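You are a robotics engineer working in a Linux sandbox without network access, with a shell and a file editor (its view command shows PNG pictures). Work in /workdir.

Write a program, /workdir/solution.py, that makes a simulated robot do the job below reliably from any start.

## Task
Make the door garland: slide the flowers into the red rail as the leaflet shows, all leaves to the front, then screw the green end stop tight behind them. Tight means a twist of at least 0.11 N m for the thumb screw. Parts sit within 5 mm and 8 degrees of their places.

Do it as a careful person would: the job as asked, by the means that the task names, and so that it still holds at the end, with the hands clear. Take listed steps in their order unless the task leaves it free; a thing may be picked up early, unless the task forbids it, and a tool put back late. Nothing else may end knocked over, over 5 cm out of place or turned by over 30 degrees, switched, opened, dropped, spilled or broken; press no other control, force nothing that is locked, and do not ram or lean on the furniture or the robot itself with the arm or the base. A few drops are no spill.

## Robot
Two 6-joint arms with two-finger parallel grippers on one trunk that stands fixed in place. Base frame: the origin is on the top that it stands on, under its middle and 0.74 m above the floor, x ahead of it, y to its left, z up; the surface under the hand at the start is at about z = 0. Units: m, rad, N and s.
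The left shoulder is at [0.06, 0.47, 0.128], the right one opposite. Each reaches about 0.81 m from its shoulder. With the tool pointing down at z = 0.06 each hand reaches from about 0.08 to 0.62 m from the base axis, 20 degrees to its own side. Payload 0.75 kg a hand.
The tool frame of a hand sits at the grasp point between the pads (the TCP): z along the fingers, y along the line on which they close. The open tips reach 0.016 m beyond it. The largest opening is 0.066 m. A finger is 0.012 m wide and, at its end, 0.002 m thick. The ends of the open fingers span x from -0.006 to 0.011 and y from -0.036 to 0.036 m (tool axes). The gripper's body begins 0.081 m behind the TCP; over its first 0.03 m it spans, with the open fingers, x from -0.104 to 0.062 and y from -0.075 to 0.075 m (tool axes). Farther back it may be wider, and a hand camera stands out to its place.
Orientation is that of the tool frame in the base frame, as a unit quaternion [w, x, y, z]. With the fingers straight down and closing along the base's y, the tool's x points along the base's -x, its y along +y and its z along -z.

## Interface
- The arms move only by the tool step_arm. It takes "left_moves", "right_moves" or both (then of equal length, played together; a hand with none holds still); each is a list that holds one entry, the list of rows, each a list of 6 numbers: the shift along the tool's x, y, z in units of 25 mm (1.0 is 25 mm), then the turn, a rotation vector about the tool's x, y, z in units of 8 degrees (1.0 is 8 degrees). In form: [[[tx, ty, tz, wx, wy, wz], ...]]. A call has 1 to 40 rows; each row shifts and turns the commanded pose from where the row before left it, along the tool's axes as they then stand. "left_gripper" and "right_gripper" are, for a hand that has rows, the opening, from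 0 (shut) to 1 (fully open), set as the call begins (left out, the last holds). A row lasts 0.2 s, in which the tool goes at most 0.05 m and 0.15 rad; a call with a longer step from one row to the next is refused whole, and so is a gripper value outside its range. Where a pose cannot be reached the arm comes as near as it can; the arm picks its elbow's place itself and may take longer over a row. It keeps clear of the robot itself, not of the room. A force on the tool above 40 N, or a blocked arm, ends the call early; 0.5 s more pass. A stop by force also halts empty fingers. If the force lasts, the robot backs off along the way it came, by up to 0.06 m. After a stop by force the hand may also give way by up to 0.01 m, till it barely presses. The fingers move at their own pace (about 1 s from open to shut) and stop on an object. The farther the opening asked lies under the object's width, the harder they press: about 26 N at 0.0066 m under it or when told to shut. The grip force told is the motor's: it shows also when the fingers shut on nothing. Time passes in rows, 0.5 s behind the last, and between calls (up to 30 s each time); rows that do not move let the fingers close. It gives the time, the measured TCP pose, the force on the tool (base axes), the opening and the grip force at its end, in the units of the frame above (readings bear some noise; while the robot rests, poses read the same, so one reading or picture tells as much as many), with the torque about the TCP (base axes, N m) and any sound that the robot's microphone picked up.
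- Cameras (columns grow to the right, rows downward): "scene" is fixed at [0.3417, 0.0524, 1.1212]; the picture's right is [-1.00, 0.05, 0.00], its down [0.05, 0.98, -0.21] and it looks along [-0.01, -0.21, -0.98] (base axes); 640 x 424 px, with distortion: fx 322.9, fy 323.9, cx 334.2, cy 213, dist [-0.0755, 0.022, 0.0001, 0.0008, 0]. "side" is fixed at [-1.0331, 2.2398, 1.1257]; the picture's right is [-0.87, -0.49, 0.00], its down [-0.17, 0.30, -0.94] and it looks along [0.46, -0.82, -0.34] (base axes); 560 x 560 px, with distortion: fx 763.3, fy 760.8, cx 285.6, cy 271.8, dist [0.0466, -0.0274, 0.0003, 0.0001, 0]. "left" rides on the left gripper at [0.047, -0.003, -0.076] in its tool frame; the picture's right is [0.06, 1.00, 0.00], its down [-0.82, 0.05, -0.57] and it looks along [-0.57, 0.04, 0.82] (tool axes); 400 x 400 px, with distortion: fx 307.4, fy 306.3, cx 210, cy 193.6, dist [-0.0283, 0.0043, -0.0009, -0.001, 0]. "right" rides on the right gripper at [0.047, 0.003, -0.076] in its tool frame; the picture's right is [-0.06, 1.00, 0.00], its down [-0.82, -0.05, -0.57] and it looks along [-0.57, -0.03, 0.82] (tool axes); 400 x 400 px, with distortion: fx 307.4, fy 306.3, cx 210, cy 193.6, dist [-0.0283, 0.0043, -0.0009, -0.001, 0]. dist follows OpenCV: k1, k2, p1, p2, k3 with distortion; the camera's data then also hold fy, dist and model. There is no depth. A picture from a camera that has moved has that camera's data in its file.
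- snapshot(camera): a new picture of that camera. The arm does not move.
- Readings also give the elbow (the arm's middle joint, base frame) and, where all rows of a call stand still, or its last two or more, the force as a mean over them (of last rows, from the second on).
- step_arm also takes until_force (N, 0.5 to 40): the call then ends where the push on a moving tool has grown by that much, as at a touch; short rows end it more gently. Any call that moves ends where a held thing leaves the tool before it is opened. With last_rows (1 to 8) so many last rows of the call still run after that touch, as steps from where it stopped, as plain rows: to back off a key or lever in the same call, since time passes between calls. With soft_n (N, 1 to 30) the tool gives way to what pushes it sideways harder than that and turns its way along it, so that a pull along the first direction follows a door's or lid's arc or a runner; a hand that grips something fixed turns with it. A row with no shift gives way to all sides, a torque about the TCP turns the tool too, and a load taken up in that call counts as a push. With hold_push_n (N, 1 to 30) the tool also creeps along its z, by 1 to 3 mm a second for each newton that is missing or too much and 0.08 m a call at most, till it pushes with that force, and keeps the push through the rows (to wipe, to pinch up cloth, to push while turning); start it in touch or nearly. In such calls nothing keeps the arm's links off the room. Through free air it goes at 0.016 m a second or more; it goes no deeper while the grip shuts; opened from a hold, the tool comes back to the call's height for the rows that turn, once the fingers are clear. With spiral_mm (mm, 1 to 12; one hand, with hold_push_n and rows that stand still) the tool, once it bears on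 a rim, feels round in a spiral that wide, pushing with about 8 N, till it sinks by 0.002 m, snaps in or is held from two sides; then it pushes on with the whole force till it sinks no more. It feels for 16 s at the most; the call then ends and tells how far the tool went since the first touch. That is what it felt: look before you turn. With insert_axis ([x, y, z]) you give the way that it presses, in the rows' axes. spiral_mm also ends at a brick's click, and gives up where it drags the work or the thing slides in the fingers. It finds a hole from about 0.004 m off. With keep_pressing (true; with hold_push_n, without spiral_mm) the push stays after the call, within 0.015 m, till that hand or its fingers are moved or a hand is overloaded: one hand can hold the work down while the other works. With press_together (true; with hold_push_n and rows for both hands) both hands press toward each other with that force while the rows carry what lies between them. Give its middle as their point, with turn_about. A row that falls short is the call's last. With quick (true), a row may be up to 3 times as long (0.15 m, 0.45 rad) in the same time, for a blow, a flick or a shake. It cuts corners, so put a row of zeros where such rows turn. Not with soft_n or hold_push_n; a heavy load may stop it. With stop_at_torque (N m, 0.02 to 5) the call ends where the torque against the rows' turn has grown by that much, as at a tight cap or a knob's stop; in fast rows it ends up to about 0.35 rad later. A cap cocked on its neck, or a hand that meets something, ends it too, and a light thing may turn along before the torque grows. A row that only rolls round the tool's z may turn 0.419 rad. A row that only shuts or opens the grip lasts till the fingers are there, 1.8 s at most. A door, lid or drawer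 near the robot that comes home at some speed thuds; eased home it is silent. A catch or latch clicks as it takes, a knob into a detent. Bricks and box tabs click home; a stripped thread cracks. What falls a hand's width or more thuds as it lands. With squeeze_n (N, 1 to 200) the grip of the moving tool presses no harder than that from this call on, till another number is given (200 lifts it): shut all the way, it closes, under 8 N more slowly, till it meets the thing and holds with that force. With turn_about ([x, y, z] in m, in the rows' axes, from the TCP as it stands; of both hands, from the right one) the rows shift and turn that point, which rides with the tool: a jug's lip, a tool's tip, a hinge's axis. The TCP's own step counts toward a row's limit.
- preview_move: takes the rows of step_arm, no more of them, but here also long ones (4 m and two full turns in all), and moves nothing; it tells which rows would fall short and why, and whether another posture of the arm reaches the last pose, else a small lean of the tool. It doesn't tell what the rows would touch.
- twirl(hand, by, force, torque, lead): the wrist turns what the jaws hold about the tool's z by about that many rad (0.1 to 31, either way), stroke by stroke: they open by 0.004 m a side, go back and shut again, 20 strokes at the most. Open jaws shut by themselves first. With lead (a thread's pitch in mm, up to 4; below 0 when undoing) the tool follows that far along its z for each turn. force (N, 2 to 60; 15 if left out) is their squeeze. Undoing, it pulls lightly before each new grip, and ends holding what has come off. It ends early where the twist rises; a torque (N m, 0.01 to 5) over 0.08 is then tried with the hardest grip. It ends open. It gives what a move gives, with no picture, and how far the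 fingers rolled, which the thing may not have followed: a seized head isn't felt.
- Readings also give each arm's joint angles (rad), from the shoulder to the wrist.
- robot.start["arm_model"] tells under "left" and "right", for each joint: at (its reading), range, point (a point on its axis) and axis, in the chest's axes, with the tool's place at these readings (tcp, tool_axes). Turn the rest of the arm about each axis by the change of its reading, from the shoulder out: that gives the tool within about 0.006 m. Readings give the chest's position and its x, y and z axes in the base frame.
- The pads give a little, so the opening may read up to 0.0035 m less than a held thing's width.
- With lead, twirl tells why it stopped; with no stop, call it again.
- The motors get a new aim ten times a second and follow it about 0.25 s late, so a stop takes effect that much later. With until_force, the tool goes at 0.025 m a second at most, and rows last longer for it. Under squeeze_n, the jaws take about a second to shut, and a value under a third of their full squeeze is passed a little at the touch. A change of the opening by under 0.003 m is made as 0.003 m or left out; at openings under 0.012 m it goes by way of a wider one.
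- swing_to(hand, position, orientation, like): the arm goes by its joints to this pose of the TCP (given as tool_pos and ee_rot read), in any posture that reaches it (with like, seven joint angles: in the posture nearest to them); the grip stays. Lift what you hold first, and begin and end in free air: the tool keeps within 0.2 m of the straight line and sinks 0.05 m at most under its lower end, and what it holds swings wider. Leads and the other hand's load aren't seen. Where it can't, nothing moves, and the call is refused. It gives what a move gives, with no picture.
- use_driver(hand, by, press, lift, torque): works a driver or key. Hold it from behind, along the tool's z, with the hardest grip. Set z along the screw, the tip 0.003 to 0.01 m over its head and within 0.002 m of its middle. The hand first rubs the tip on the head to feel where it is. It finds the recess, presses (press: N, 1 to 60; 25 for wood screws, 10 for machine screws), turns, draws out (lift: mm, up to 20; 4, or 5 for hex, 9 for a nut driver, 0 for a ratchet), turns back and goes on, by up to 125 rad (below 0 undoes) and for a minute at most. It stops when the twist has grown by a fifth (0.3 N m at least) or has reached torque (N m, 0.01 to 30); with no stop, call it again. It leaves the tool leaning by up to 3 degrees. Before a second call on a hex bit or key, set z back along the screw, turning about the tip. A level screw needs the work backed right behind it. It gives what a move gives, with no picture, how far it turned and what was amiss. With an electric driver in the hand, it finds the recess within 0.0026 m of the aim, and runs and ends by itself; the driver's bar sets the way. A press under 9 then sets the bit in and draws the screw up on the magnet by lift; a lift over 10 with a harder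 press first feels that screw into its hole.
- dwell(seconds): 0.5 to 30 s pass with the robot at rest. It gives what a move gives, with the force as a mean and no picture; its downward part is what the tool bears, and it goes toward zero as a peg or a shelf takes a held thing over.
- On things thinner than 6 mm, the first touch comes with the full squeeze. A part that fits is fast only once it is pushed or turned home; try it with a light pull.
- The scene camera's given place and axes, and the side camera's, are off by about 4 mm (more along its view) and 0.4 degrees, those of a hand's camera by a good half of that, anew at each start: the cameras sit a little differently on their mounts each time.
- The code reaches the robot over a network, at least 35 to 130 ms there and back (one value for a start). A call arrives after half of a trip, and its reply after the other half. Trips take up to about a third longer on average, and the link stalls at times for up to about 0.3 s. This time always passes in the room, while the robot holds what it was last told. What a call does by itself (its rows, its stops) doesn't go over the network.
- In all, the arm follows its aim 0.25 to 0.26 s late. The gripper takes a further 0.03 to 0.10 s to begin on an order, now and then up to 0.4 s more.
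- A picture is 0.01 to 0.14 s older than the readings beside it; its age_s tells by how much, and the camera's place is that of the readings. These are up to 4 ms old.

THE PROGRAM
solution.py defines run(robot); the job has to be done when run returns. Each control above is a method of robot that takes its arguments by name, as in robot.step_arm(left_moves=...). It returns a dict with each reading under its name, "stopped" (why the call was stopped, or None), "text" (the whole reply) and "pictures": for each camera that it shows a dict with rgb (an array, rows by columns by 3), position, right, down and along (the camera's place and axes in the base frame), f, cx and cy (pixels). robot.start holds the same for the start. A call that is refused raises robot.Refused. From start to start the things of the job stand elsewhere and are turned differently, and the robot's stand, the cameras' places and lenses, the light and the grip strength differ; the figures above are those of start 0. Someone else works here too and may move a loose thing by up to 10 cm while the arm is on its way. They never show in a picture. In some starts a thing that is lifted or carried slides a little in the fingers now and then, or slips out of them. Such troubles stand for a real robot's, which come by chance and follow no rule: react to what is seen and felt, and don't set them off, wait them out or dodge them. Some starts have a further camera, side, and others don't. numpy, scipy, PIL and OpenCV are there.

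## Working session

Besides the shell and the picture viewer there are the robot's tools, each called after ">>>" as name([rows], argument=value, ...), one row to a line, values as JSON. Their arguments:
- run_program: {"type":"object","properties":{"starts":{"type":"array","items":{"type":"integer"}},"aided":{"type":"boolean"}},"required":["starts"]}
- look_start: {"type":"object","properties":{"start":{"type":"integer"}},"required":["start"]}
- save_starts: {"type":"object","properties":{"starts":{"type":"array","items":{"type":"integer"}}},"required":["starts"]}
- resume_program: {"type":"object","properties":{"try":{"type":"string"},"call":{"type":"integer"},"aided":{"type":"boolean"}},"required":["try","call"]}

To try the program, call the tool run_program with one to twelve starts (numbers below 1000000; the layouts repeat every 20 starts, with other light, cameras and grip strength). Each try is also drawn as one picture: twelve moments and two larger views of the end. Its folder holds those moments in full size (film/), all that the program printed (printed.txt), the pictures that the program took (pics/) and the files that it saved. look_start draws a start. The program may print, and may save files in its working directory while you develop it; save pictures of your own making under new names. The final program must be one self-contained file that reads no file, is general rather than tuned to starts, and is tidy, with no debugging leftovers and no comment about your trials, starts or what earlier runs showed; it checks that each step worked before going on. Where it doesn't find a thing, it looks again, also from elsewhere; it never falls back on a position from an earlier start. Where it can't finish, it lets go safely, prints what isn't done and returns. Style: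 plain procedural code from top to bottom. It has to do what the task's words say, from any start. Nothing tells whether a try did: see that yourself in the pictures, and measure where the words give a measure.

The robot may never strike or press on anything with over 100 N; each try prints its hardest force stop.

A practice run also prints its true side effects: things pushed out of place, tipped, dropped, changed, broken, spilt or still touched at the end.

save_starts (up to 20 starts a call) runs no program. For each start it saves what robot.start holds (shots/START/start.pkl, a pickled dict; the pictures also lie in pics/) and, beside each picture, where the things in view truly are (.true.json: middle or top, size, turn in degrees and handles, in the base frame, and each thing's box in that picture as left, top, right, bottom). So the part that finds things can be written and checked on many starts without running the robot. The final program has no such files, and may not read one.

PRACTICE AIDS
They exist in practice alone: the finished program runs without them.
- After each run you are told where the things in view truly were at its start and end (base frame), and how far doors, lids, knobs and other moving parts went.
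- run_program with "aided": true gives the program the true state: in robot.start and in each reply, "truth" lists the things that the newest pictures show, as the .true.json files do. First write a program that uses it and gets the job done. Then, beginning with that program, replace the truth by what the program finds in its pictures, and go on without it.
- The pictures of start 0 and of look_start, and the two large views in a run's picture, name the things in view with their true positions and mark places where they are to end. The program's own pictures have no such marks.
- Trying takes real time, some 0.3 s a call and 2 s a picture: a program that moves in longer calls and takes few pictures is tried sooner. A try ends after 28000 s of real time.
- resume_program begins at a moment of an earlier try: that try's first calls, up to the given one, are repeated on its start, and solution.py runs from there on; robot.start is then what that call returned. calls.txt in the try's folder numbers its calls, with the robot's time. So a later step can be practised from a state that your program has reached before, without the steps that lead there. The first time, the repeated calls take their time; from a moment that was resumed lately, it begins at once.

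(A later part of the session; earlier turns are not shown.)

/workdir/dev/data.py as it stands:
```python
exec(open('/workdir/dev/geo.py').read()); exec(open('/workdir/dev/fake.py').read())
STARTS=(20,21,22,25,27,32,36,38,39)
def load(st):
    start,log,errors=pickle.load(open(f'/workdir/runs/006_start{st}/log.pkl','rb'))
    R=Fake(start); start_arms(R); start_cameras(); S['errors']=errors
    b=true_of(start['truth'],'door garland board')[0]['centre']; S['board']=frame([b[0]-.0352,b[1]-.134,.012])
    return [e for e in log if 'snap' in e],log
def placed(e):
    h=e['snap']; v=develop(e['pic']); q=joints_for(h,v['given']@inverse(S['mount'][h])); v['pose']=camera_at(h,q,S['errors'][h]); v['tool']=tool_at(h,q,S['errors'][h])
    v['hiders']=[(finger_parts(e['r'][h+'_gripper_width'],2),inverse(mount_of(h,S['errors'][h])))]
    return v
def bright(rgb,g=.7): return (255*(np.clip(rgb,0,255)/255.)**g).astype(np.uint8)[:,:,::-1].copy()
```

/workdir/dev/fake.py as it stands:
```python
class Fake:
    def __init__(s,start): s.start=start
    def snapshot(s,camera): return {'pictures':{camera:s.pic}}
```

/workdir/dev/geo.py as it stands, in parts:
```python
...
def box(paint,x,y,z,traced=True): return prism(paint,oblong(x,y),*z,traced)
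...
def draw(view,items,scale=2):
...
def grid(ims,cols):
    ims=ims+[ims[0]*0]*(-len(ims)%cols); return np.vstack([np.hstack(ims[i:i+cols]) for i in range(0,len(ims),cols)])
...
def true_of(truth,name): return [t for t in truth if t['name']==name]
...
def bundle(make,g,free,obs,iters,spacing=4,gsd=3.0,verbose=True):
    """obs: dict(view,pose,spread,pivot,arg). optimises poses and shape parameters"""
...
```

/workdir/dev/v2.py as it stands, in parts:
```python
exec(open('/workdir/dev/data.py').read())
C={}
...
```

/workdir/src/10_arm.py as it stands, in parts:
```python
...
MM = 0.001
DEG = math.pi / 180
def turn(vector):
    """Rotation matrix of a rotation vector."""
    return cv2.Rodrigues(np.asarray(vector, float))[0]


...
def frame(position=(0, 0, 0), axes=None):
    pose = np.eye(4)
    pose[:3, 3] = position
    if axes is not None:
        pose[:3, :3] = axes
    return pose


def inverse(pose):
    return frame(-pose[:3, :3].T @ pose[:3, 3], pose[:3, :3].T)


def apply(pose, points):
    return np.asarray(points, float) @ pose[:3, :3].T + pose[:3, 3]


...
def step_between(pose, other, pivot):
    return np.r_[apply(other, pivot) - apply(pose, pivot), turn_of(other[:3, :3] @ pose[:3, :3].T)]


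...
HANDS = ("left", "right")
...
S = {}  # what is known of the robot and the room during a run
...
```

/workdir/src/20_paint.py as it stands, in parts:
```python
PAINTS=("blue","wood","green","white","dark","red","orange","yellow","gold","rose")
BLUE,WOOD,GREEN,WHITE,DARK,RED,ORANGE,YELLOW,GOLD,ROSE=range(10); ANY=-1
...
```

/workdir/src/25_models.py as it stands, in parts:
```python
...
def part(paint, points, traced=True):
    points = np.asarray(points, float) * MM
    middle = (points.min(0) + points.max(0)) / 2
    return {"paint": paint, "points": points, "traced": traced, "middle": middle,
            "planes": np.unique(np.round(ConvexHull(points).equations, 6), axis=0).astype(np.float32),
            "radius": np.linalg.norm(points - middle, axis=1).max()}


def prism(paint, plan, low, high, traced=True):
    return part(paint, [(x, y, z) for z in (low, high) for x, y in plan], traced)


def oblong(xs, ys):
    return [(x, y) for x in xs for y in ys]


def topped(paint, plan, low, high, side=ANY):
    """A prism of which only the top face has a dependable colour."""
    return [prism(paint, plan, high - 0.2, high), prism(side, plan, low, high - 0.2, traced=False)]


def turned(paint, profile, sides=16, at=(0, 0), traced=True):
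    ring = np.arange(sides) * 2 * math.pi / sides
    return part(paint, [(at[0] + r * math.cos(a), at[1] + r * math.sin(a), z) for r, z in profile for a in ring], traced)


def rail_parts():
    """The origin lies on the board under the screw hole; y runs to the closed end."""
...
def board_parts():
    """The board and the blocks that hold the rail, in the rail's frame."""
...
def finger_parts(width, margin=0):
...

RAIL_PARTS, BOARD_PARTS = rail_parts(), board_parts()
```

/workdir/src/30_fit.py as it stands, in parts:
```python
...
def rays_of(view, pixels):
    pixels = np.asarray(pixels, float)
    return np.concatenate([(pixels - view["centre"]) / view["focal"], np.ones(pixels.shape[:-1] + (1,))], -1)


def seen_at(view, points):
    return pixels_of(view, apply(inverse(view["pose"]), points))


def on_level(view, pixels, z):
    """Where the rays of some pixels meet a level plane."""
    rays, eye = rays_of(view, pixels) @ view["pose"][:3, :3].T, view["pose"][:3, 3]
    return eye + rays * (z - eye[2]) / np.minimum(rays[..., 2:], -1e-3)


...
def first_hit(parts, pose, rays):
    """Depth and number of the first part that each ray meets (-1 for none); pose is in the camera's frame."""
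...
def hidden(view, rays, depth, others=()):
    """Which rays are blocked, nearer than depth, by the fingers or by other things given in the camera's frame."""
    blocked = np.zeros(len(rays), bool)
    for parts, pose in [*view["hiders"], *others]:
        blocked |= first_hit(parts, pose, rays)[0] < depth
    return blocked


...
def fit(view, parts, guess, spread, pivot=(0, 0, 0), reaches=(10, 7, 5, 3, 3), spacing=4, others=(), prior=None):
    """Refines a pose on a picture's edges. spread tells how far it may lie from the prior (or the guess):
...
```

View /workdir/v/m.png

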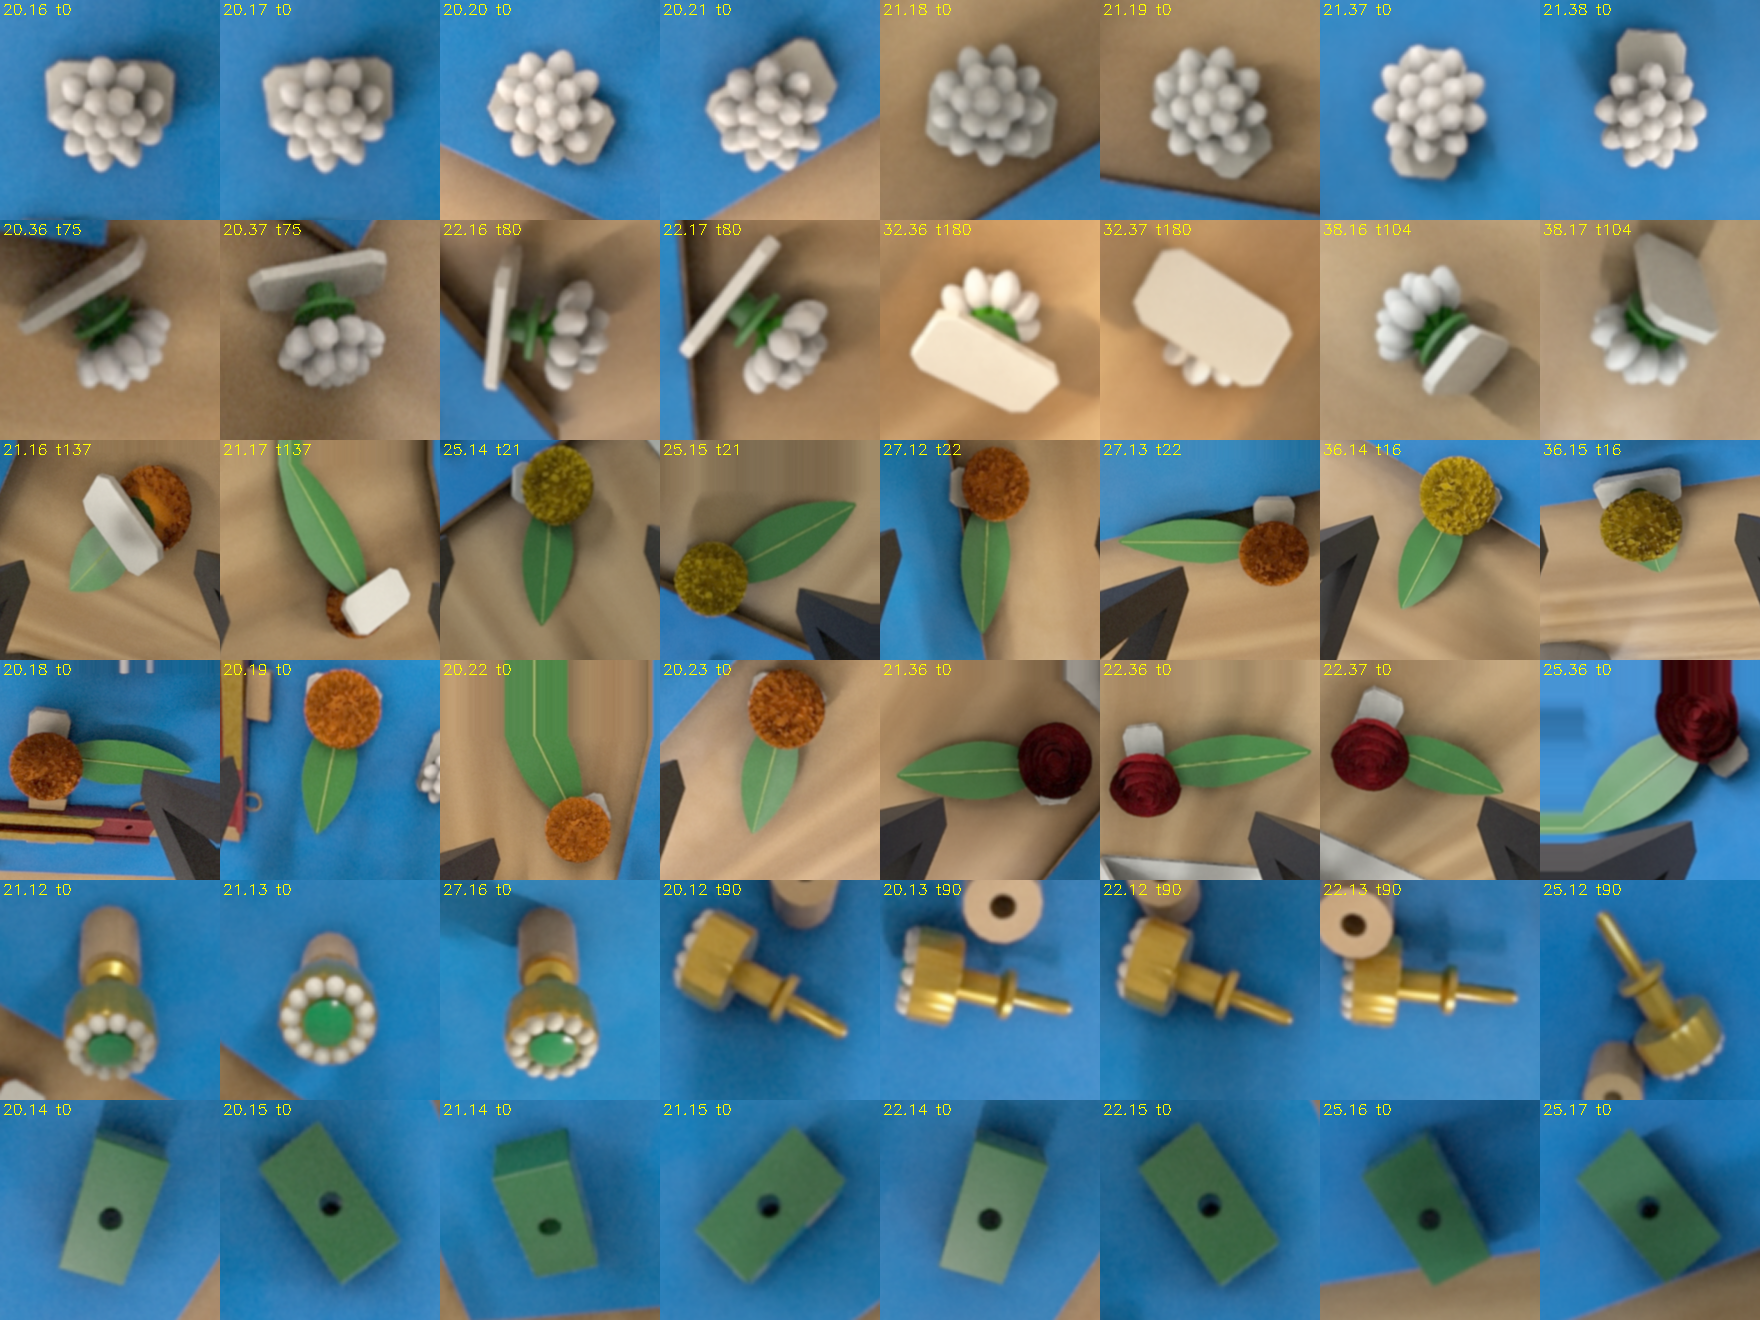

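```bash
cd /workdir && cat > dev/shapes.py <<'EOF'
P0=dict(fw=10,fl=19,cx=3.5,cy=3.5,ft=3.4,sr=4.1,cr=8.5,cz=11,
  lz0=11.5,lz1=11.5,ll=83,w0=7,w1=10.6,w2=11.9,w3=11,w4=8,w5=4.2,
  m0=9,m1=14.2,m2=16.3,m3=15.5,m4=12,m5=6,mt=34,
  r0=7,r1=13,r2=15.8,r3=16.3,r4=13.5,r5=7,rt=34,
  jr=10.5,jz=22.5,jt=48,ja=6,jb=3.6,jp=0,kr=6,kz=25.6,kt=24,kp=0,oz=26.5,gr=7,
  sw=10,sl=19,sh=15,hr=2.9,
  ar=2.5,al=18.5,br=6.7,bl=21,nr=4.2,nl=33.5,kk=12.3,kl=46,pr=11.5,pz=48,er=7,ez=49,tr=8,th=22,tx=15.2,ty=-146,th2=2.8)
def base_parts(g):
    fw,fl=g['fw'],g['fl']
    plan=[(a*x,b*y) for a in(-1,1) for b in(-1,1) for x,y in((fw,fl-g['cy']),(fw-g['cx'],fl))]
    return [prism(WHITE,plan,0,g['ft']),turned(GREEN,[(g['sr'],g['ft']),(g['sr'],g['cz'])],10),turned(GREEN,[(g['cr'],g['cz']),(g['cr'],g['cz']+1.2)],12)]
def leaf(g):
    st=[(14,g['w0']),(25,g['w1']),(38,g['w2']),(51,g['w3']),(64,g['w4']),(74,g['w5']),(g['ll'],.2)]
    return part(GREEN,[(-x,s*w,g['lz0']+(g['lz1']-g['lz0'])*x/83+d) for x,w in st for s in(-1,1) for d in(-.3,.3)])
def head(g,paint,k):
    return turned(paint,[(g[k+'0'],13),(g[k+'1'],16.5),(g[k+'2'],21.5),(g[k+'3'],26),(g[k+'4'],30.5),(g[k+'5'],g[k+'t'])],20)
def bud(g,r,z,tilt,az):
    p=turned(WHITE,[(g['jb']*math.sqrt(1-t*t),g['ja']*t) for t in(-.95,-.55,0,.55,.95)],8)['points']/MM
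    return part(WHITE,(p@turn(tilt*DEG*Y).T+[r,0,z])@turn(az*DEG*Z).T)
def shape(g,kind):
    if kind=='stop': return [box(GREEN,(-g['sw'],g['sw']),(-g['sl'],g['sl']),(0,g['sh'])),turned(DARK,[(g['hr'],g['sh']-.1),(g['hr'],g['sh']+.05)])]
    if kind in('screw','posted'):
        P=[turned(GOLD,[(r,a),(r,b)]) for r,a,b in((g['ar'],0,g['al']),(g['br'],g['al'],g['bl']),(g['nr'],g['bl'],g['nl']),(g['kk'],g['nl'],g['kl']))]
        return P+[turned(WHITE,[(g['pr'],g['kl']),(g['pr']-1,g['pz'])]),turned(GREEN,[(g['er'],g['pz']-.1),(g['er']-3,g['ez'])])]
    if kind=='post': return [turned(WOOD,[(g['tr'],g['th']-.2),(g['tr'],g['th'])],at=(g['tx'],g['ty'])),turned(ANY,[(g['tr'],0),(g['tr'],g['th']-.2)],at=(g['tx'],g['ty']),traced=False),turned(DARK,[(g['th2'],g['th']-.1),(g['th2'],g['th']+.05)],at=(g['tx'],g['ty']))]
    P=base_parts(g)
    if kind=='white':
        P.append(turned(GREEN,[(3,12),(g['gr'],18)],10))
        return P+[bud(g,g['jr'],g['jz'],g['jt'],g['jp']+36*k) for k in range(10)]+[bud(g,g['kr'],g['kz'],g['kt'],g['kp']+60*k) for k in range(6)]+[bud(g,0,g['oz'],0,0)]
    return P+[leaf(g),head(g,{'orange':ORANGE,'yellow':YELLOW,'rose':ROSE}[kind],'r' if kind=='rose' else 'm')]
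def truth_guess(t,v):
    n=t['name']; p=np.array(t['centre']); z=t['foot_top_z'][0]; z=.012 if abs(z-.012)<.003 else 0. if abs(z)<.003 else z
    R=turn((t['yaw']+90)*DEG*Z)
    if 'screw' in n:
        if t['tilt']<3: return 'screw',frame([p[0],p[1],t['foot_top_z'][1]-.049],R)
        return 'screw',None
    if 'stop' in n: return 'stop',frame([p[0],p[1],z],R)
    if 'jasmine' in n: return 'white',frame([p[0],p[1],z],R) if t['tilt']<2 else None
    if t['tilt']>1: return ('rose' if 'rose' in n else 'marigold'),None
    T=frame([p[0],p[1],z],R)@frame([.0335,0,0])
    if 'rose' in n: return 'rose',T
    px=np.clip(seen_at(v,apply(T,[0,0,.025])),4,395).astype(int); c=v['rgb'][px[1]-4:px[1]+4,px[0]-4:px[0]+4].mean((0,1))
    return ('yellow' if c[1]>.52*c[0] else 'orange'),T
EOF
cat > dev/g7.py <<'EOF'
exec(open('/workdir/dev/data.py').read()); exec(open('/workdir/dev/shapes.py').read())
obs=[]; M={k:shape(P0,k) for k in('white','orange','yellow','rose','stop','screw','post')}
for st in STARTS:
    L,log=load(st)
    for i,e in enumerate(L):
        if e['tag'] in('survey','fingers'): continue
        v=placed(e); v['paints']=v['paints'].astype(np.float16); posted=any('screw' in t['name'] and t['tilt']<3 for t in e['truth'])
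        for t in e['truth']:
            if not('slider' in t['name'] or 'stop' in t['name'] or 'screw' in t['name']): continue
            if np.linalg.norm(t['centre']-v['pose'][:3,3])>.22: continue
            px=seen_at(v,np.array(t['centre']))
            if px.min()<20 or px.max()>380: continue
            kind,T=truth_guess(t,v)
            if kind=='screw' and T is None:
                a=t['yaw']*DEG; best=None
                for sg in(-1,1):
                    ax=sg*np.array([math.cos(a),math.sin(a),0]); G_=frame(np.array([*t['centre'][:2],.0244])-.0245*ax,np.column_stack([np.cross(Z,ax),Z,ax]))
                    p,f,I=fit(v,M['screw'],G_,[.002,.002,.0003,.01,.01,.05],[0,0,.03],(8,5,3,3))
                    if best is None or f>best[0]: best=(f,p)
                T=best[1]
                if best[0]>.6: obs.append(dict(view=v,pose=T,prior=T,pivot=[0,0,.04],spread=[.002,.002,.0004,.005,.005,.05],arg=('screw',)))
                obs.append(dict(view=v,pose=S['board'],prior=S['board'],pivot=[0,-.14,0],spread=[.0003]*3+[.001]*3,arg=('post',)))
                continue
            if T is None: continue
            p,f,I=fit(v,M[kind],T,[.002,.002,.0003,.002,.002,.03],[0,0,0],(8,5,3,3))
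            if f>.5: obs.append(dict(view=v,pose=p,prior=T,pivot=[0,0,0],spread=[.002,.002,.0003,.002,.002,.03],arg=(kind,)))
import collections; print(collections.Counter(o['arg'] for o in obs))
g=dict(P0); K=list(P0)
def sub(a,b): return K[K.index(a):K.index(b)+1]
for kinds,free in ((('white',),sub('fw','ft')+sub('jr','oz')),(('orange','yellow','rose'),sub('lz0','rt')),(('stop',),sub('sw','hr')),(('screw',),sub('ar','ez')),(('post',),sub('tr','th2'))):
    O=[o for o in obs if o['arg'][0] in kinds][:70]
    cache={}
    def mk(g,kind):
        key=(tuple(g.values()),kind)
        if key not in cache: cache[key]=shape(g,kind)
        return cache[key]
    g=bundle(mk,g,free,O,(5,4,3,3,3,3),spacing=3,gsd=3 if kinds[0]!='white' else 5)
    D=np.array([step_between(o['prior'],o['pose'],[0,0,0]) for o in O]); D=np.array([np.r_[o['prior'][:3,:3].T@d[:3]*1000,d[5]*57.3] for o,d in zip(O,D)]); print('   ',D.mean(0),D.std(0))
pickle.dump(g,open('dev/shape_g.pkl','wb'))
ims=[]
for k in M:
    for o in [o for o in obs if o['arg'][0]==k][1:20:6][:4 if k=='white' else 2]:
        im=draw(o['view'],[(shape(g,k),o['pose'])],3); c=seen_at(o['view'],apply(o['pose'],{'post':[.015,-.146,.02],'screw':[0,0,.03],'white':[0,0,.015],'stop':[0,0,.01]}.get(k,[-.02,0,.015])))*3
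        ims.append(cv2.getRectSubPix(im,(400,400),tuple(c)))
cv2.imwrite('v/m.png',grid(ims,4))
EOF
time python dev/g7.py
```

```text
Counter({('white',): 41, ('stop',): 29, ('post',): 23, ('screw',): 16, ('yellow',): 6, ('rose',): 1, ('orange',): 1})
found 0.63 {'fw': (9.95, 0.08), 'fl': (18.91, 0.06), 'cx': (3.04, 0.15), 'cy': (3.92, 0.21), 'ft': (3.26, 0.26), 'jr': (11.76, 0.29), 'jz': (22.63, 0.3), 'jt': (49.51, 3.58), 'ja': (3.56, 0.42), 'jb': (3.87, 0.16), 'jp': (-1.48, 0.47), 'kr': (7.79, 0.87), 'kz': (25.55, 0.99), 'kt': (24.43, 4.94), 'kp': (0.24, 3.79), 'oz': (26.94, 1.65)}
    [-0.005  0.081  0.007 -0.009] [0.566 0.4   0.024 0.354]
found 0.93 {'lz0': (12.16, 0.56), 'lz1': (10.94, 0.65), 'll': (82.7, 0.81), 'w0': (9.56, 0.62), 'w1': (13.17, 0.29), 'w2': (14.52, 0.25), 'w3': (13.24, 0.27), 'w4': (9.54, 0.29), 'w5': (5.32, 0.35), 'm0': (9.0, 3.0), 'm1': (17.25, 0.29), 'm2': (17.91, 0.28), 'm3': (16.52, 0.37), 'm4': (12.0, 3.0), 'm5': (6.0, 3.0), 'mt': (34.0, 3.0), 'r0': (7.0, 3.0), 'r1': (13.0, 3.0), 'r2': (16.18, 0.39), 'r3': (16.23, 0.76), 'r4': (13.5, 3.0), 'r5': (7.0, 3.0), 'rt': (34.0, 3.0)}
    [-0.264  0.021  0.007 -0.203] [0.351 0.566 0.013 0.133]
found 0.76 {'sw': (9.87, 0.04), 'sl': (18.94, 0.06), 'sh': (14.58, 0.25), 'hr': (3.19, 0.05)}
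    [-0.164 -0.089  0.002  0.014] [0.287 0.274 0.039 0.159]
found 0.75 {'ar': (2.15, 0.07), 'al': (18.04, 0.29), 'br': (6.92, 0.17), 'bl': (20.36, 0.37), 'nr': (4.38, 0.11), 'nl': (34.2, 0.27), 'kk': (12.17, 0.11), 'kl': (46.32, 0.25), 'pr': (11.64, 0.07), 'pz': (48.68, 0.26), 'er': (6.67, 2.39), 'ez': (48.82, 0.56)}
    [-0.015  0.06  -0.305 -0.072] [0.328 0.112 0.244 0.714]
found 0.94 {'tr': (9.11, 0.04), 'th': (22.45, 0.16), 'tx': (15.1, 0.09), 'ty': (-146.11, 0.1), 'th2': (2.96, 0.06)}
    [-0.001  0.    -0.     0.   ] [0.105 0.045 0.047 0.001]
real	0m27.073s
user	0m26.183s
sys	0m0.859s
```

```bash
cd /workdir && sed -i 's/w0=7,w1=10.6,w2=11.9,w3=11,w4=8,w5=4.2/w0=9.5,w1=13.2,w2=14.5,w3=13.2,w4=9.5,w5=5.3/; s/m0=9,m1=14.2,m2=16.3,m3=15.5/m0=11,m1=16.5,m2=17.7,m3=16.3/; s/cx=3.5,cy=3.5,ft=3.4/cx=3,cy=4,ft=3.2/' dev/shapes.py && time python dev/g7.py | head -5
```

```text
Counter({('white',): 41, ('orange',): 38, ('yellow',): 37, ('stop',): 29, ('post',): 23, ('screw',): 16, ('rose',): 12})
found 0.58 {'fw': (9.98, 0.08), 'fl': (18.91, 0.06), 'cx': (3.05, 0.15), 'cy': (4.0, 0.2), 'ft': (3.26, 0.26), 'jr': (11.91, 0.22), 'jz': (22.76, 0.26), 'jt': (48.65, 3.49), 'ja': (3.33, 0.32), 'jb': (3.77, 0.13), 'jp': (-1.31, 0.47), 'kr': (7.77, 0.56), 'kz': (25.85, 0.68), 'kt': (24.33, 4.93), 'kp': (-0.26, 3.15), 'oz': (27.33, 1.17)}
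    [0.034 0.09  0.006 0.001] [0.528 0.406 0.024 0.369]
found 0.9 {'lz0': (11.89, 0.14), 'lz1': (10.58, 0.22), 'll': (82.98, 0.23), 'w0': (9.43, 0.11), 'w1': (13.2, 0.05), 'w2': (14.71, 0.05), 'w3': (13.41, 0.06), 'w4': (9.74, 0.07), 'w5': (5.58, 0.09), 'm0': (11.0, 3.0), 'm1': (17.22, 0.05), 'm2': (17.96, 0.03), 'm3': (16.66, 0.05), 'm4': (12.89, 0.11), 'm5': (6.06, 2.71), 'mt': (34.12, 1.55), 'r0': (7.0, 3.0), 'r1': (14.44, 0.16), 'r2': (16.38, 0.23), 'r3': (17.98, 0.07), 'r4': (15.21, 0.17), 'r5': (7.0, 3.0), 'rt': (34.0, 3.0)}
    [-0.566 -0.09   0.006 -0.095] [0.729 0.512 0.058 0.279]
real	0m28.138s
user	0m27.280s
sys	0m0.986s
```

View /workdir/v/m.png

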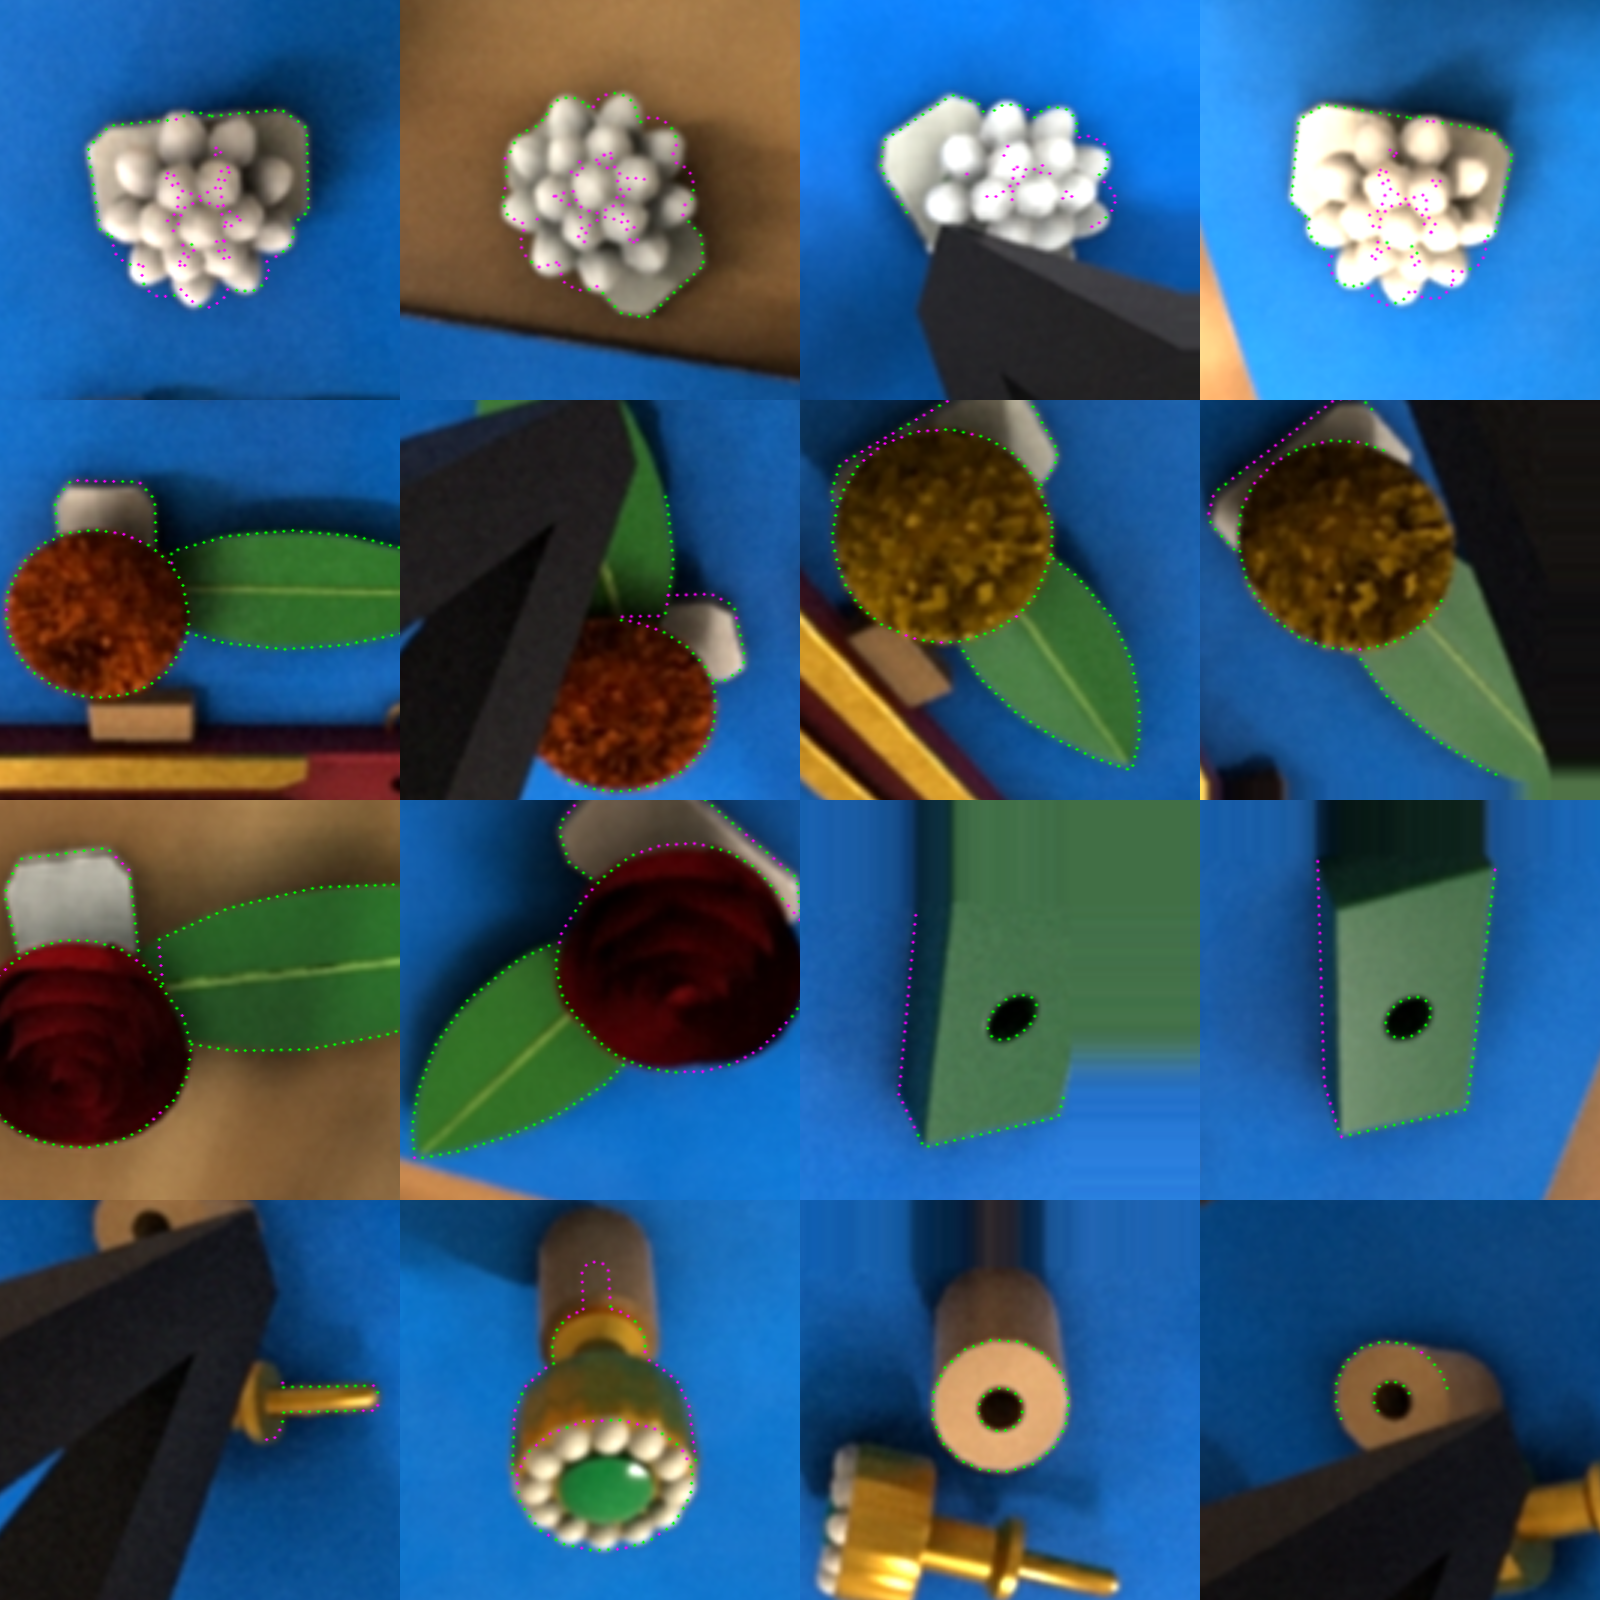

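```bash
cd /workdir && python - <<'EOF'
s=open('src/25_models.py').read()
s=s.replace('''RAIL_PARTS, BOARD_PARTS = rail_parts(), board_parts()
''','''def slider_parts(paint):
    """The origin lies under the middle of the foot; y runs along the foot and the leaf points to -x."""
    foot = [(a * x, b * y) for a in (-1, 1) for b in (-1, 1) for x, y in ((10, 15), (7, 19))]
    parts = [prism(WHITE, foot, 0, 3.2), turned(GREEN, [(4.1, 3.2), (4.1, 11)], 8), turned(GREEN, [(8.5, 11), (8.5, 12.2)], 12)]
    if paint == WHITE:
        buds = turned(WHITE, [(8, 17.5), (13.2, 20.5), (14.2, 23.5), (12, 27), (7.5, 30.3), (2, 32)])
        return parts + [turned(GREEN, [(3, 12.2), (7, 17.5)], 8), {**buds, "trust": 0.25}]
    leaf = [(-x, s * w, 11.9 - x / 64 + z) for s in (-1, 1) for z in (-0.3, 0.3) for x, w in
            ((6, 4.5), (14, 9.4), (25, 13.2), (38, 14.7), (51, 13.4), (64, 9.7), (74, 5.5), (83, 0.2))]
    radii = (7, 14.4, 16.5, 17.9, 15.2, 7) if paint == ROSE else (11, 17.2, 18, 16.7, 12.9, 6)
    head = turned(paint, list(zip(radii, (13, 16.5, 21.5, 26, 30.5, 34))), 20)
    return parts + [part(GREEN, leaf), {**head, "trust": 0.4 if paint == ROSE else 1.0}]


def stop_parts():
    return topped(GREEN, oblong((-9.9, 9.9), (-19, 19)), 0, 15) + [turned(DARK, [(3.2, 14.9), (3.2, 15.05)])]


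def screw_parts():
    """The origin lies at the tip."""
    parts = [turned(GOLD, [(r, low), (r, high)]) for r, low, high in
             ((2.2, 0, 18), (6.9, 18, 20.4), (4.4, 20.4, 34.2), (12.2, 34.2, 46.3))]
    return parts + [{**turned(WHITE, [(11.6, 46.3), (10.6, 48.7)]), "trust": 0.4}, turned(GREEN, [(7, 48.6), (4, 49)])]


def post_parts():
    """The wooden holder of the screw, in the rail's frame."""
    return [turned(WOOD, [(9.1, 22.1), (9.1, 22.3)], at=POST), turned(ANY, [(9.1, 0), (9.1, 22.1)], at=POST, traced=False),
            turned(DARK, [(3, 22.2), (3, 22.35)], at=POST)]


POST = (15.1, -146.1)
RAIL_PARTS, BOARD_PARTS = rail_parts(), board_parts()
''')
open('src/25_models.py','w').write(s)
EOF
cat > dev/lab.py <<'EOF'
exec(open('/workdir/dev/data.py').read()); exec(open('/workdir/dev/shapes.py').read())
M={'white':slider_parts(WHITE),'orange':slider_parts(ORANGE),'yellow':slider_parts(YELLOW),'rose':slider_parts(ROSE),'stop':stop_parts(),'screw':screw_parts()}
M['stop'][1]={**M['stop'][1],'paint':GREEN}
rng=np.random.default_rng(0); OUT=[]
gx,gy=np.meshgrid(np.arange(0,400,2),np.arange(0,400,2)); PX=np.column_stack([gx.ravel(),gy.ravel()])
def label(v,e,h,lf):
    rays=rays_of(v,PX); bk=inverse(v['pose'])
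    w=on_level(v,PX,0.); lab=np.where((w[:,0]>.16)&(w[:,0]<.64)&(w[:,1]>-.48)&(w[:,1]<.31),WOOD,-1); depth=np.full(len(PX),np.inf)
    items=[(BOARD_PARTS+RAIL_PARTS+post_parts(),S['board']),([part(ANY,[(x,y,z) for y in(-220,220) for x,z in((-105,0),(105,0),(0,280))])],lf),(finger_parts(e['r'][h+'_gripper_width']),v['tool'])]
    for t in e['truth']:
        if not('slider' in t['name'] or 'stop' in t['name'] or 'screw' in t['name']): continue
        kind,T=truth_guess(t,v)
        if kind in('orange','yellow') and np.linalg.norm(v['rgb'][tuple(np.clip(seen_at(v,apply(T,[0,0,.025])),0,399).astype(int)[::-1])])>=0:
            px=seen_at(v,apply(T,[0,0,.025]))
            if px.min()<8 or px.max()>392 or hidden(v,rays_of(v,px[None]),np.array([1.]))[0]: T=None
        if T is not None:
            T,f,I=fit(v,M[kind],T,[.001,.001,.0003,.002,.002,.02],[0,0,0],(4,3)); items.append((M[kind],T))
        else:
            r=np.linalg.norm(t['size'])*500; items.append(([turned(ANY,[(r,-20),(r,22)])],frame(t['centre'])))
    for parts,T in items:
        d,k=first_hit(parts,bk@T,rays); near=d<depth; depth[near]=d[near]; lab[near]=np.array([p['paint'] for p in parts])[k[near]]
    lab=lab.reshape(gx.shape); k=np.ones((3,3),np.uint8); L8=(lab+1).astype(np.uint8)
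    lab[(cv2.erode(L8,k)!=cv2.dilate(L8,k))]=-1
    lab[100:][lab[100:]==DARK]=-1
    return lab
for st in STARTS:
    L,log=load(st); lf=true_of(S['robot'].start['truth'],'door garland leaflet')[0]; lf=frame([*lf['centre'][:2],0],turn((lf['yaw']+90)*DEG*Z))
    for i,e in enumerate(L):
        if e['tag']=='fingers': continue
        v=placed(e); lab=label(v,e,e['snap'],lf); rgb=v['rgb'][::2,::2]
        d={}
        for c in range(10):
            p=rgb[lab==c]
            if len(p)>3: d[c]=(p[rng.permutation(len(p))[:150]],np.median(p,0),len(p))
        OUT.append((st,e['snap'],i,d))
pickle.dump(OUT,open('dev/labels.pkl','wb'))
EOF
time python dev/lab.py; cat > dev/lab2.py <<'EOF'
exec(open('/workdir/dev/geo.py').read())
O=pickle.load(open('dev/labels.pkl','rb'))
COL={BLUE:(255,80,0),WOOD:(90,140,190),GREEN:(0,170,0),WHITE:(255,255,255),DARK:(110,110,110),RED:(200,0,255),ORANGE:(0,120,255),YELLOW:(0,200,160),GOLD:(0,255,255),ROSE:(0,0,255)}
def feats(p): s=p.sum(-1)+12; return (p[...,0]-p[...,2])/s,(2*p[...,1]-p[...,0]-p[...,2])/s,np.log(s)
for st in sorted({o[0] for o in O}):
    print(st,*[f"{h[0]} "+' '.join(str(np.median([o[3][c][1]/o[3][c][1].max() for o in O if o[0]==st and o[1]==h and c in o[3]],0).round(2)) for c in(BLUE,WOOD,WHITE)) for h in HANDS])
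ims=[np.zeros((700,800,3),np.uint8) for _ in range(2)]
pts=[(c,p) for o in O for c in o[3] for p in o[3][c][0][:25]]
for k in np.random.permutation(len(pts)):
    c,p=pts[k]; a,b,l=feats(p); cv2.circle(ims[0],(int(330+a*450),int(400-b*330)),1,COL[c],-1); cv2.circle(ims[1],(int(330+a*450),int(700-(l-2.6)*170)),1,COL[c],-1)
cv2.imwrite('v/m.png',np.hstack(ims))
EOF
python dev/lab2.py
```

```text
20 l [0.1  0.56 1.  ] [1.   0.67 0.37] [1.   0.93 0.83] r [0.12 0.55 1.  ] [1.   0.71 0.43] [1.   0.91 0.82]
21 l [0.1  0.54 1.  ] [1.   0.71 0.42] [1.   0.94 0.88] r [0.1  0.55 1.  ] [1.   0.72 0.41] [1.   0.96 0.85]
22 l [0.09 0.53 1.  ] [1.   0.76 0.49] [1.   1.   0.97] r [0.11 0.55 1.  ] [1.   0.69 0.41] [1.   0.91 0.78]
25 l [0.1  0.53 1.  ] [1.   0.74 0.47] [1.   0.97 0.93] r [0.07 0.51 1.  ] [1.   0.78 0.48] [0.96 1.   0.97]
27 l [0.12 0.59 1.  ] [1.   0.67 0.36] [1.   0.9  0.76] r [0.11 0.58 1.  ] [1.   0.69 0.38] [1.   0.93 0.77]
32 l [0.11 0.58 1.  ] [1.   0.68 0.38] [1.   0.89 0.77] r [0.13 0.58 1.  ] [1.   0.67 0.37] [1.   0.87 0.74]
36 l [0.11 0.54 1.  ] [1.   0.71 0.43] [1.   0.94 0.88] r [0.1  0.53 1.  ] [1.   0.74 0.45] [1.   0.99 0.93]
38 l [0.09 0.53 1.  ] [1.   0.77 0.5 ] [0.98 1.   0.96] r [0.1  0.53 1.  ] [1.   0.76 0.47] [0.99 1.   0.95]
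39 l [0.08 0.52 1.  ] [1.   0.71 0.43] [1.   0.96 0.91] r [0.11 0.53 1.  ] [1.   0.72 0.47] [1.   0.93 0.87]
real	0m19.642s
user	0m36.152s
sys	0m0.196s
```

View /workdir/v/m.png

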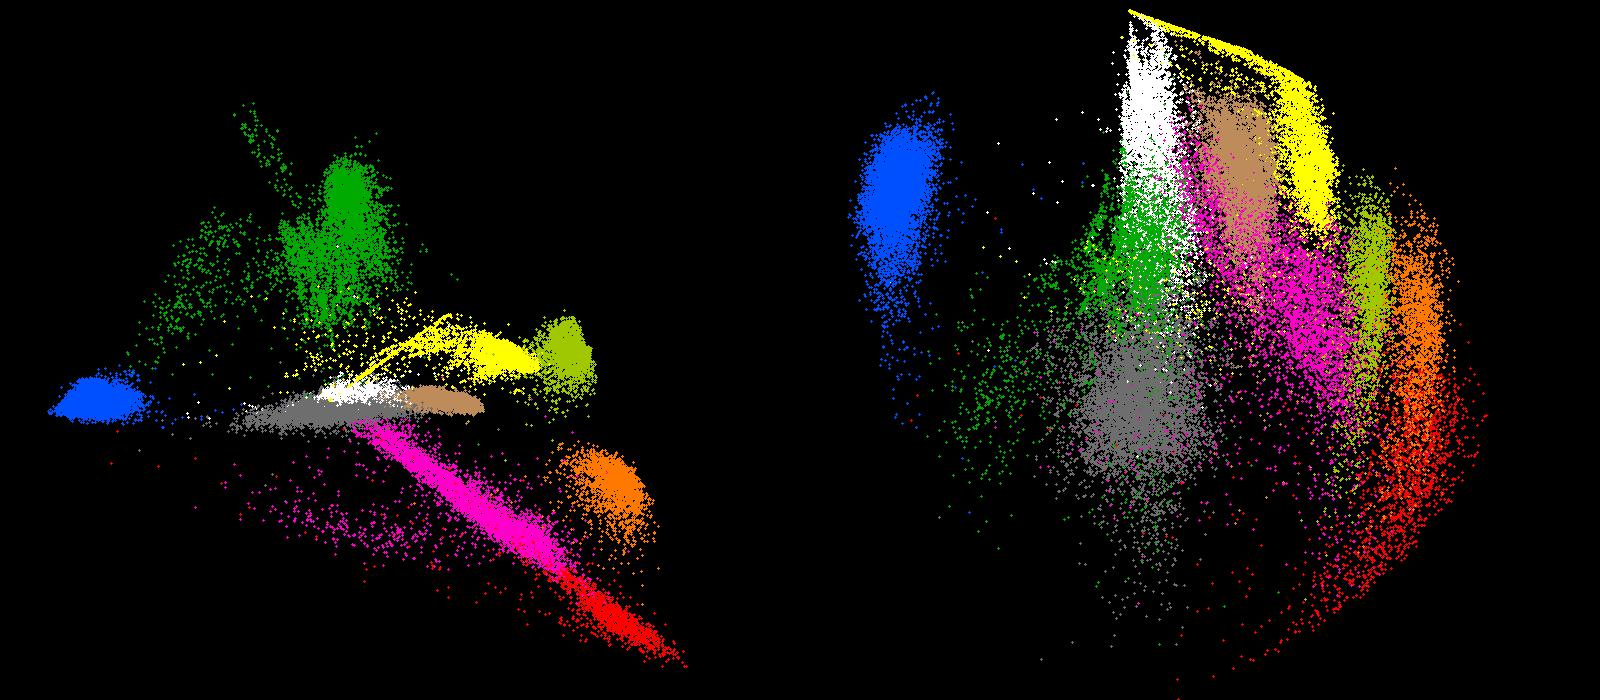

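```bash
cd /workdir && cat > dev/lab3.py <<'EOF'
exec(open('/workdir/dev/geo.py').read())
O=pickle.load(open('dev/labels.pkl','rb')); REF=np.array([1,.72,.43])
def feats(p): s=p.sum(-1)+12; return np.stack([(p[...,0]-p[...,2])/s,(2*p[...,1]-p[...,0]-p[...,2])/s,np.log(s)],-1)
cast={}
for o in O:
    if WOOD in o[3] and o[3][WOOD][2]>1500: cast.setdefault(o[:2],[]).append(o[3][WOOD][1]/o[3][WOOD][1][0])
print('within-camera spread of wood',np.mean([np.std(v,0) for v in cast.values()],0))
cast={k:REF/np.median(v,0) for k,v in cast.items()}
D={c:np.vstack([feats(o[3][c][0]*cast[o[:2]]/cast[o[:2]].mean()) for o in O if c in o[3]]) for c in range(10)}
K=dict(zip(range(10),(2,2,4,2,2,5,2,1,5,2))); rng=np.random.default_rng(1); T=[]
def lt(x,m,s): return -np.log(s).sum(1)-5*np.log1p((((x[:,None]-m)/s)**2).sum(2)/7)
for c in range(10):
    x=D[c][rng.permutation(len(D[c]))[:8000]]; best=None
    for tr in range(4):
        m=x[rng.choice(len(x),K[c])]; s=np.tile(x.std(0),(K[c],1)); w=np.ones(K[c])/K[c]
        for it in range(40):
            l=lt(x,m,s)+np.log(w); r=np.exp(l-l.max(1,keepdims=True)); ll=(np.log(r.sum(1))+l.max(1)).mean(); r/=r.sum(1,keepdims=True)
            u=r*10/(7+(((x[:,None]-m)/s)**2).sum(2)); w=r.mean(0); m=(u.T@x)/u.sum(0)[:,None]; s=np.sqrt((u[...,None]*(x[:,None]-m)**2).sum(0)/r.sum(0)[:,None]+np.array([.015,.012,.15])**2)
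        if best is None or ll>best[0]: best=(ll,w,m,s)
    for w,m,s in sorted(zip(*best[1:]),key=lambda t:t[1][0]): T.append((c,w,*m,*s))
T=np.array(T)
for c in range(10):
    l=lt(D[c],T[:,2:5],T[:,5:8])+.5*np.log(T[:,1]); k=T[l.argmax(1),0].astype(int); print(PAINTS[c].ljust(7),np.round(np.bincount(k,minlength=10)/len(k)*100).astype(int))
open('dev/table.txt','w').write(''.join(f"    ({PAINTS[int(t[0])].upper()}, {t[1]**.5:.1f}, {t[2]:.2f}, {t[3]:.2f}, {t[4]:.1f}, {t[5]:.3f}, {t[6]:.3f}, {t[7]:.2f}),\n" for t in T))
EOF
python dev/lab3.py; cat dev/table.txt
```

```text
within-camera spread of wood [0.    0.016 0.03 ]
blue    [100   0   0   0   0   0   0   0   0   0]
wood    [  0 100   0   0   0   0   0   0   0   0]
green   [ 0  0 99  0  0  0  0  0  0  0]
white   [ 0  0  0 98  1  0  0  0  1  0]
dark    [ 0  0  0  2 97  0  0  0  0  0]
red     [ 0  0  0  0  0 97  0  0  0  3]
orange  [ 0  0  0  0  0  0 98  0  0  1]
yellow  [ 0  0  0  0  0  0  0 98  2  0]
gold    [ 0  0  0  1  0  0  0  0 98  0]
rose    [ 0  0  0  0  0  2  0  0  0 98]
    (BLUE, 0.6, -0.53, -0.01, 5.5, 0.032, 0.021, 0.27),
    (BLUE, 0.8, -0.51, -0.01, 5.6, 0.034, 0.021, 0.23),
    (WOOD, 0.6, 0.23, 0.00, 5.8, 0.035, 0.015, 0.24),
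    (WOOD, 0.8, 0.26, 0.00, 5.6, 0.025, 0.015, 0.29),
    (GREEN, 0.3, -0.26, 0.40, 4.5, 0.082, 0.159, 0.36),
    (GREEN, 0.4, -0.06, 0.44, 5.1, 0.028, 0.062, 0.25),
    (GREEN, 0.5, 0.02, 0.38, 5.5, 0.048, 0.084, 0.26),
    (GREEN, 0.7, 0.04, 0.61, 5.1, 0.026, 0.061, 0.25),
    (WHITE, 0.9, 0.04, 0.01, 6.0, 0.024, 0.015, 0.34),
    (WHITE, 0.4, 0.08, 0.03, 5.3, 0.029, 0.019, 0.34),
    (DARK, 0.6, -0.03, -0.04, 4.4, 0.054, 0.024, 0.30),
    (DARK, 0.8, 0.05, -0.01, 4.4, 0.050, 0.022, 0.36),
    (RED, 0.2, 0.07, -0.39, 4.4, 0.099, 0.056, 0.40),
    (RED, 0.4, 0.15, -0.14, 5.5, 0.035, 0.040, 0.27),
    (RED, 0.4, 0.26, -0.25, 5.2, 0.038, 0.037, 0.33),
    (RED, 0.5, 0.36, -0.35, 5.0, 0.036, 0.037, 0.31),
    (RED, 0.6, 0.44, -0.43, 4.8, 0.038, 0.040, 0.37),
    (ORANGE, 0.8, 0.62, -0.22, 4.9, 0.039, 0.033, 0.26),
    (ORANGE, 0.6, 0.64, -0.31, 4.4, 0.040, 0.048, 0.30),
    (YELLOW, 1.0, 0.52, 0.16, 5.0, 0.031, 0.036, 0.34),
    (GOLD, 0.3, 0.04, 0.05, 6.6, 0.050, 0.040, 0.16),
    (GOLD, 0.2, 0.13, 0.19, 5.0, 0.118, 0.063, 0.23),
    (GOLD, 0.3, 0.22, 0.17, 6.4, 0.061, 0.034, 0.18),
    (GOLD, 0.4, 0.36, 0.15, 6.1, 0.031, 0.029, 0.21),
    (GOLD, 0.8, 0.40, 0.13, 5.7, 0.026, 0.018, 0.25),
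    (ROSE, 0.6, 0.49, -0.51, 3.5, 0.083, 0.071, 0.32),
    (ROSE, 0.8, 0.64, -0.66, 4.1, 0.043, 0.043, 0.31),
```

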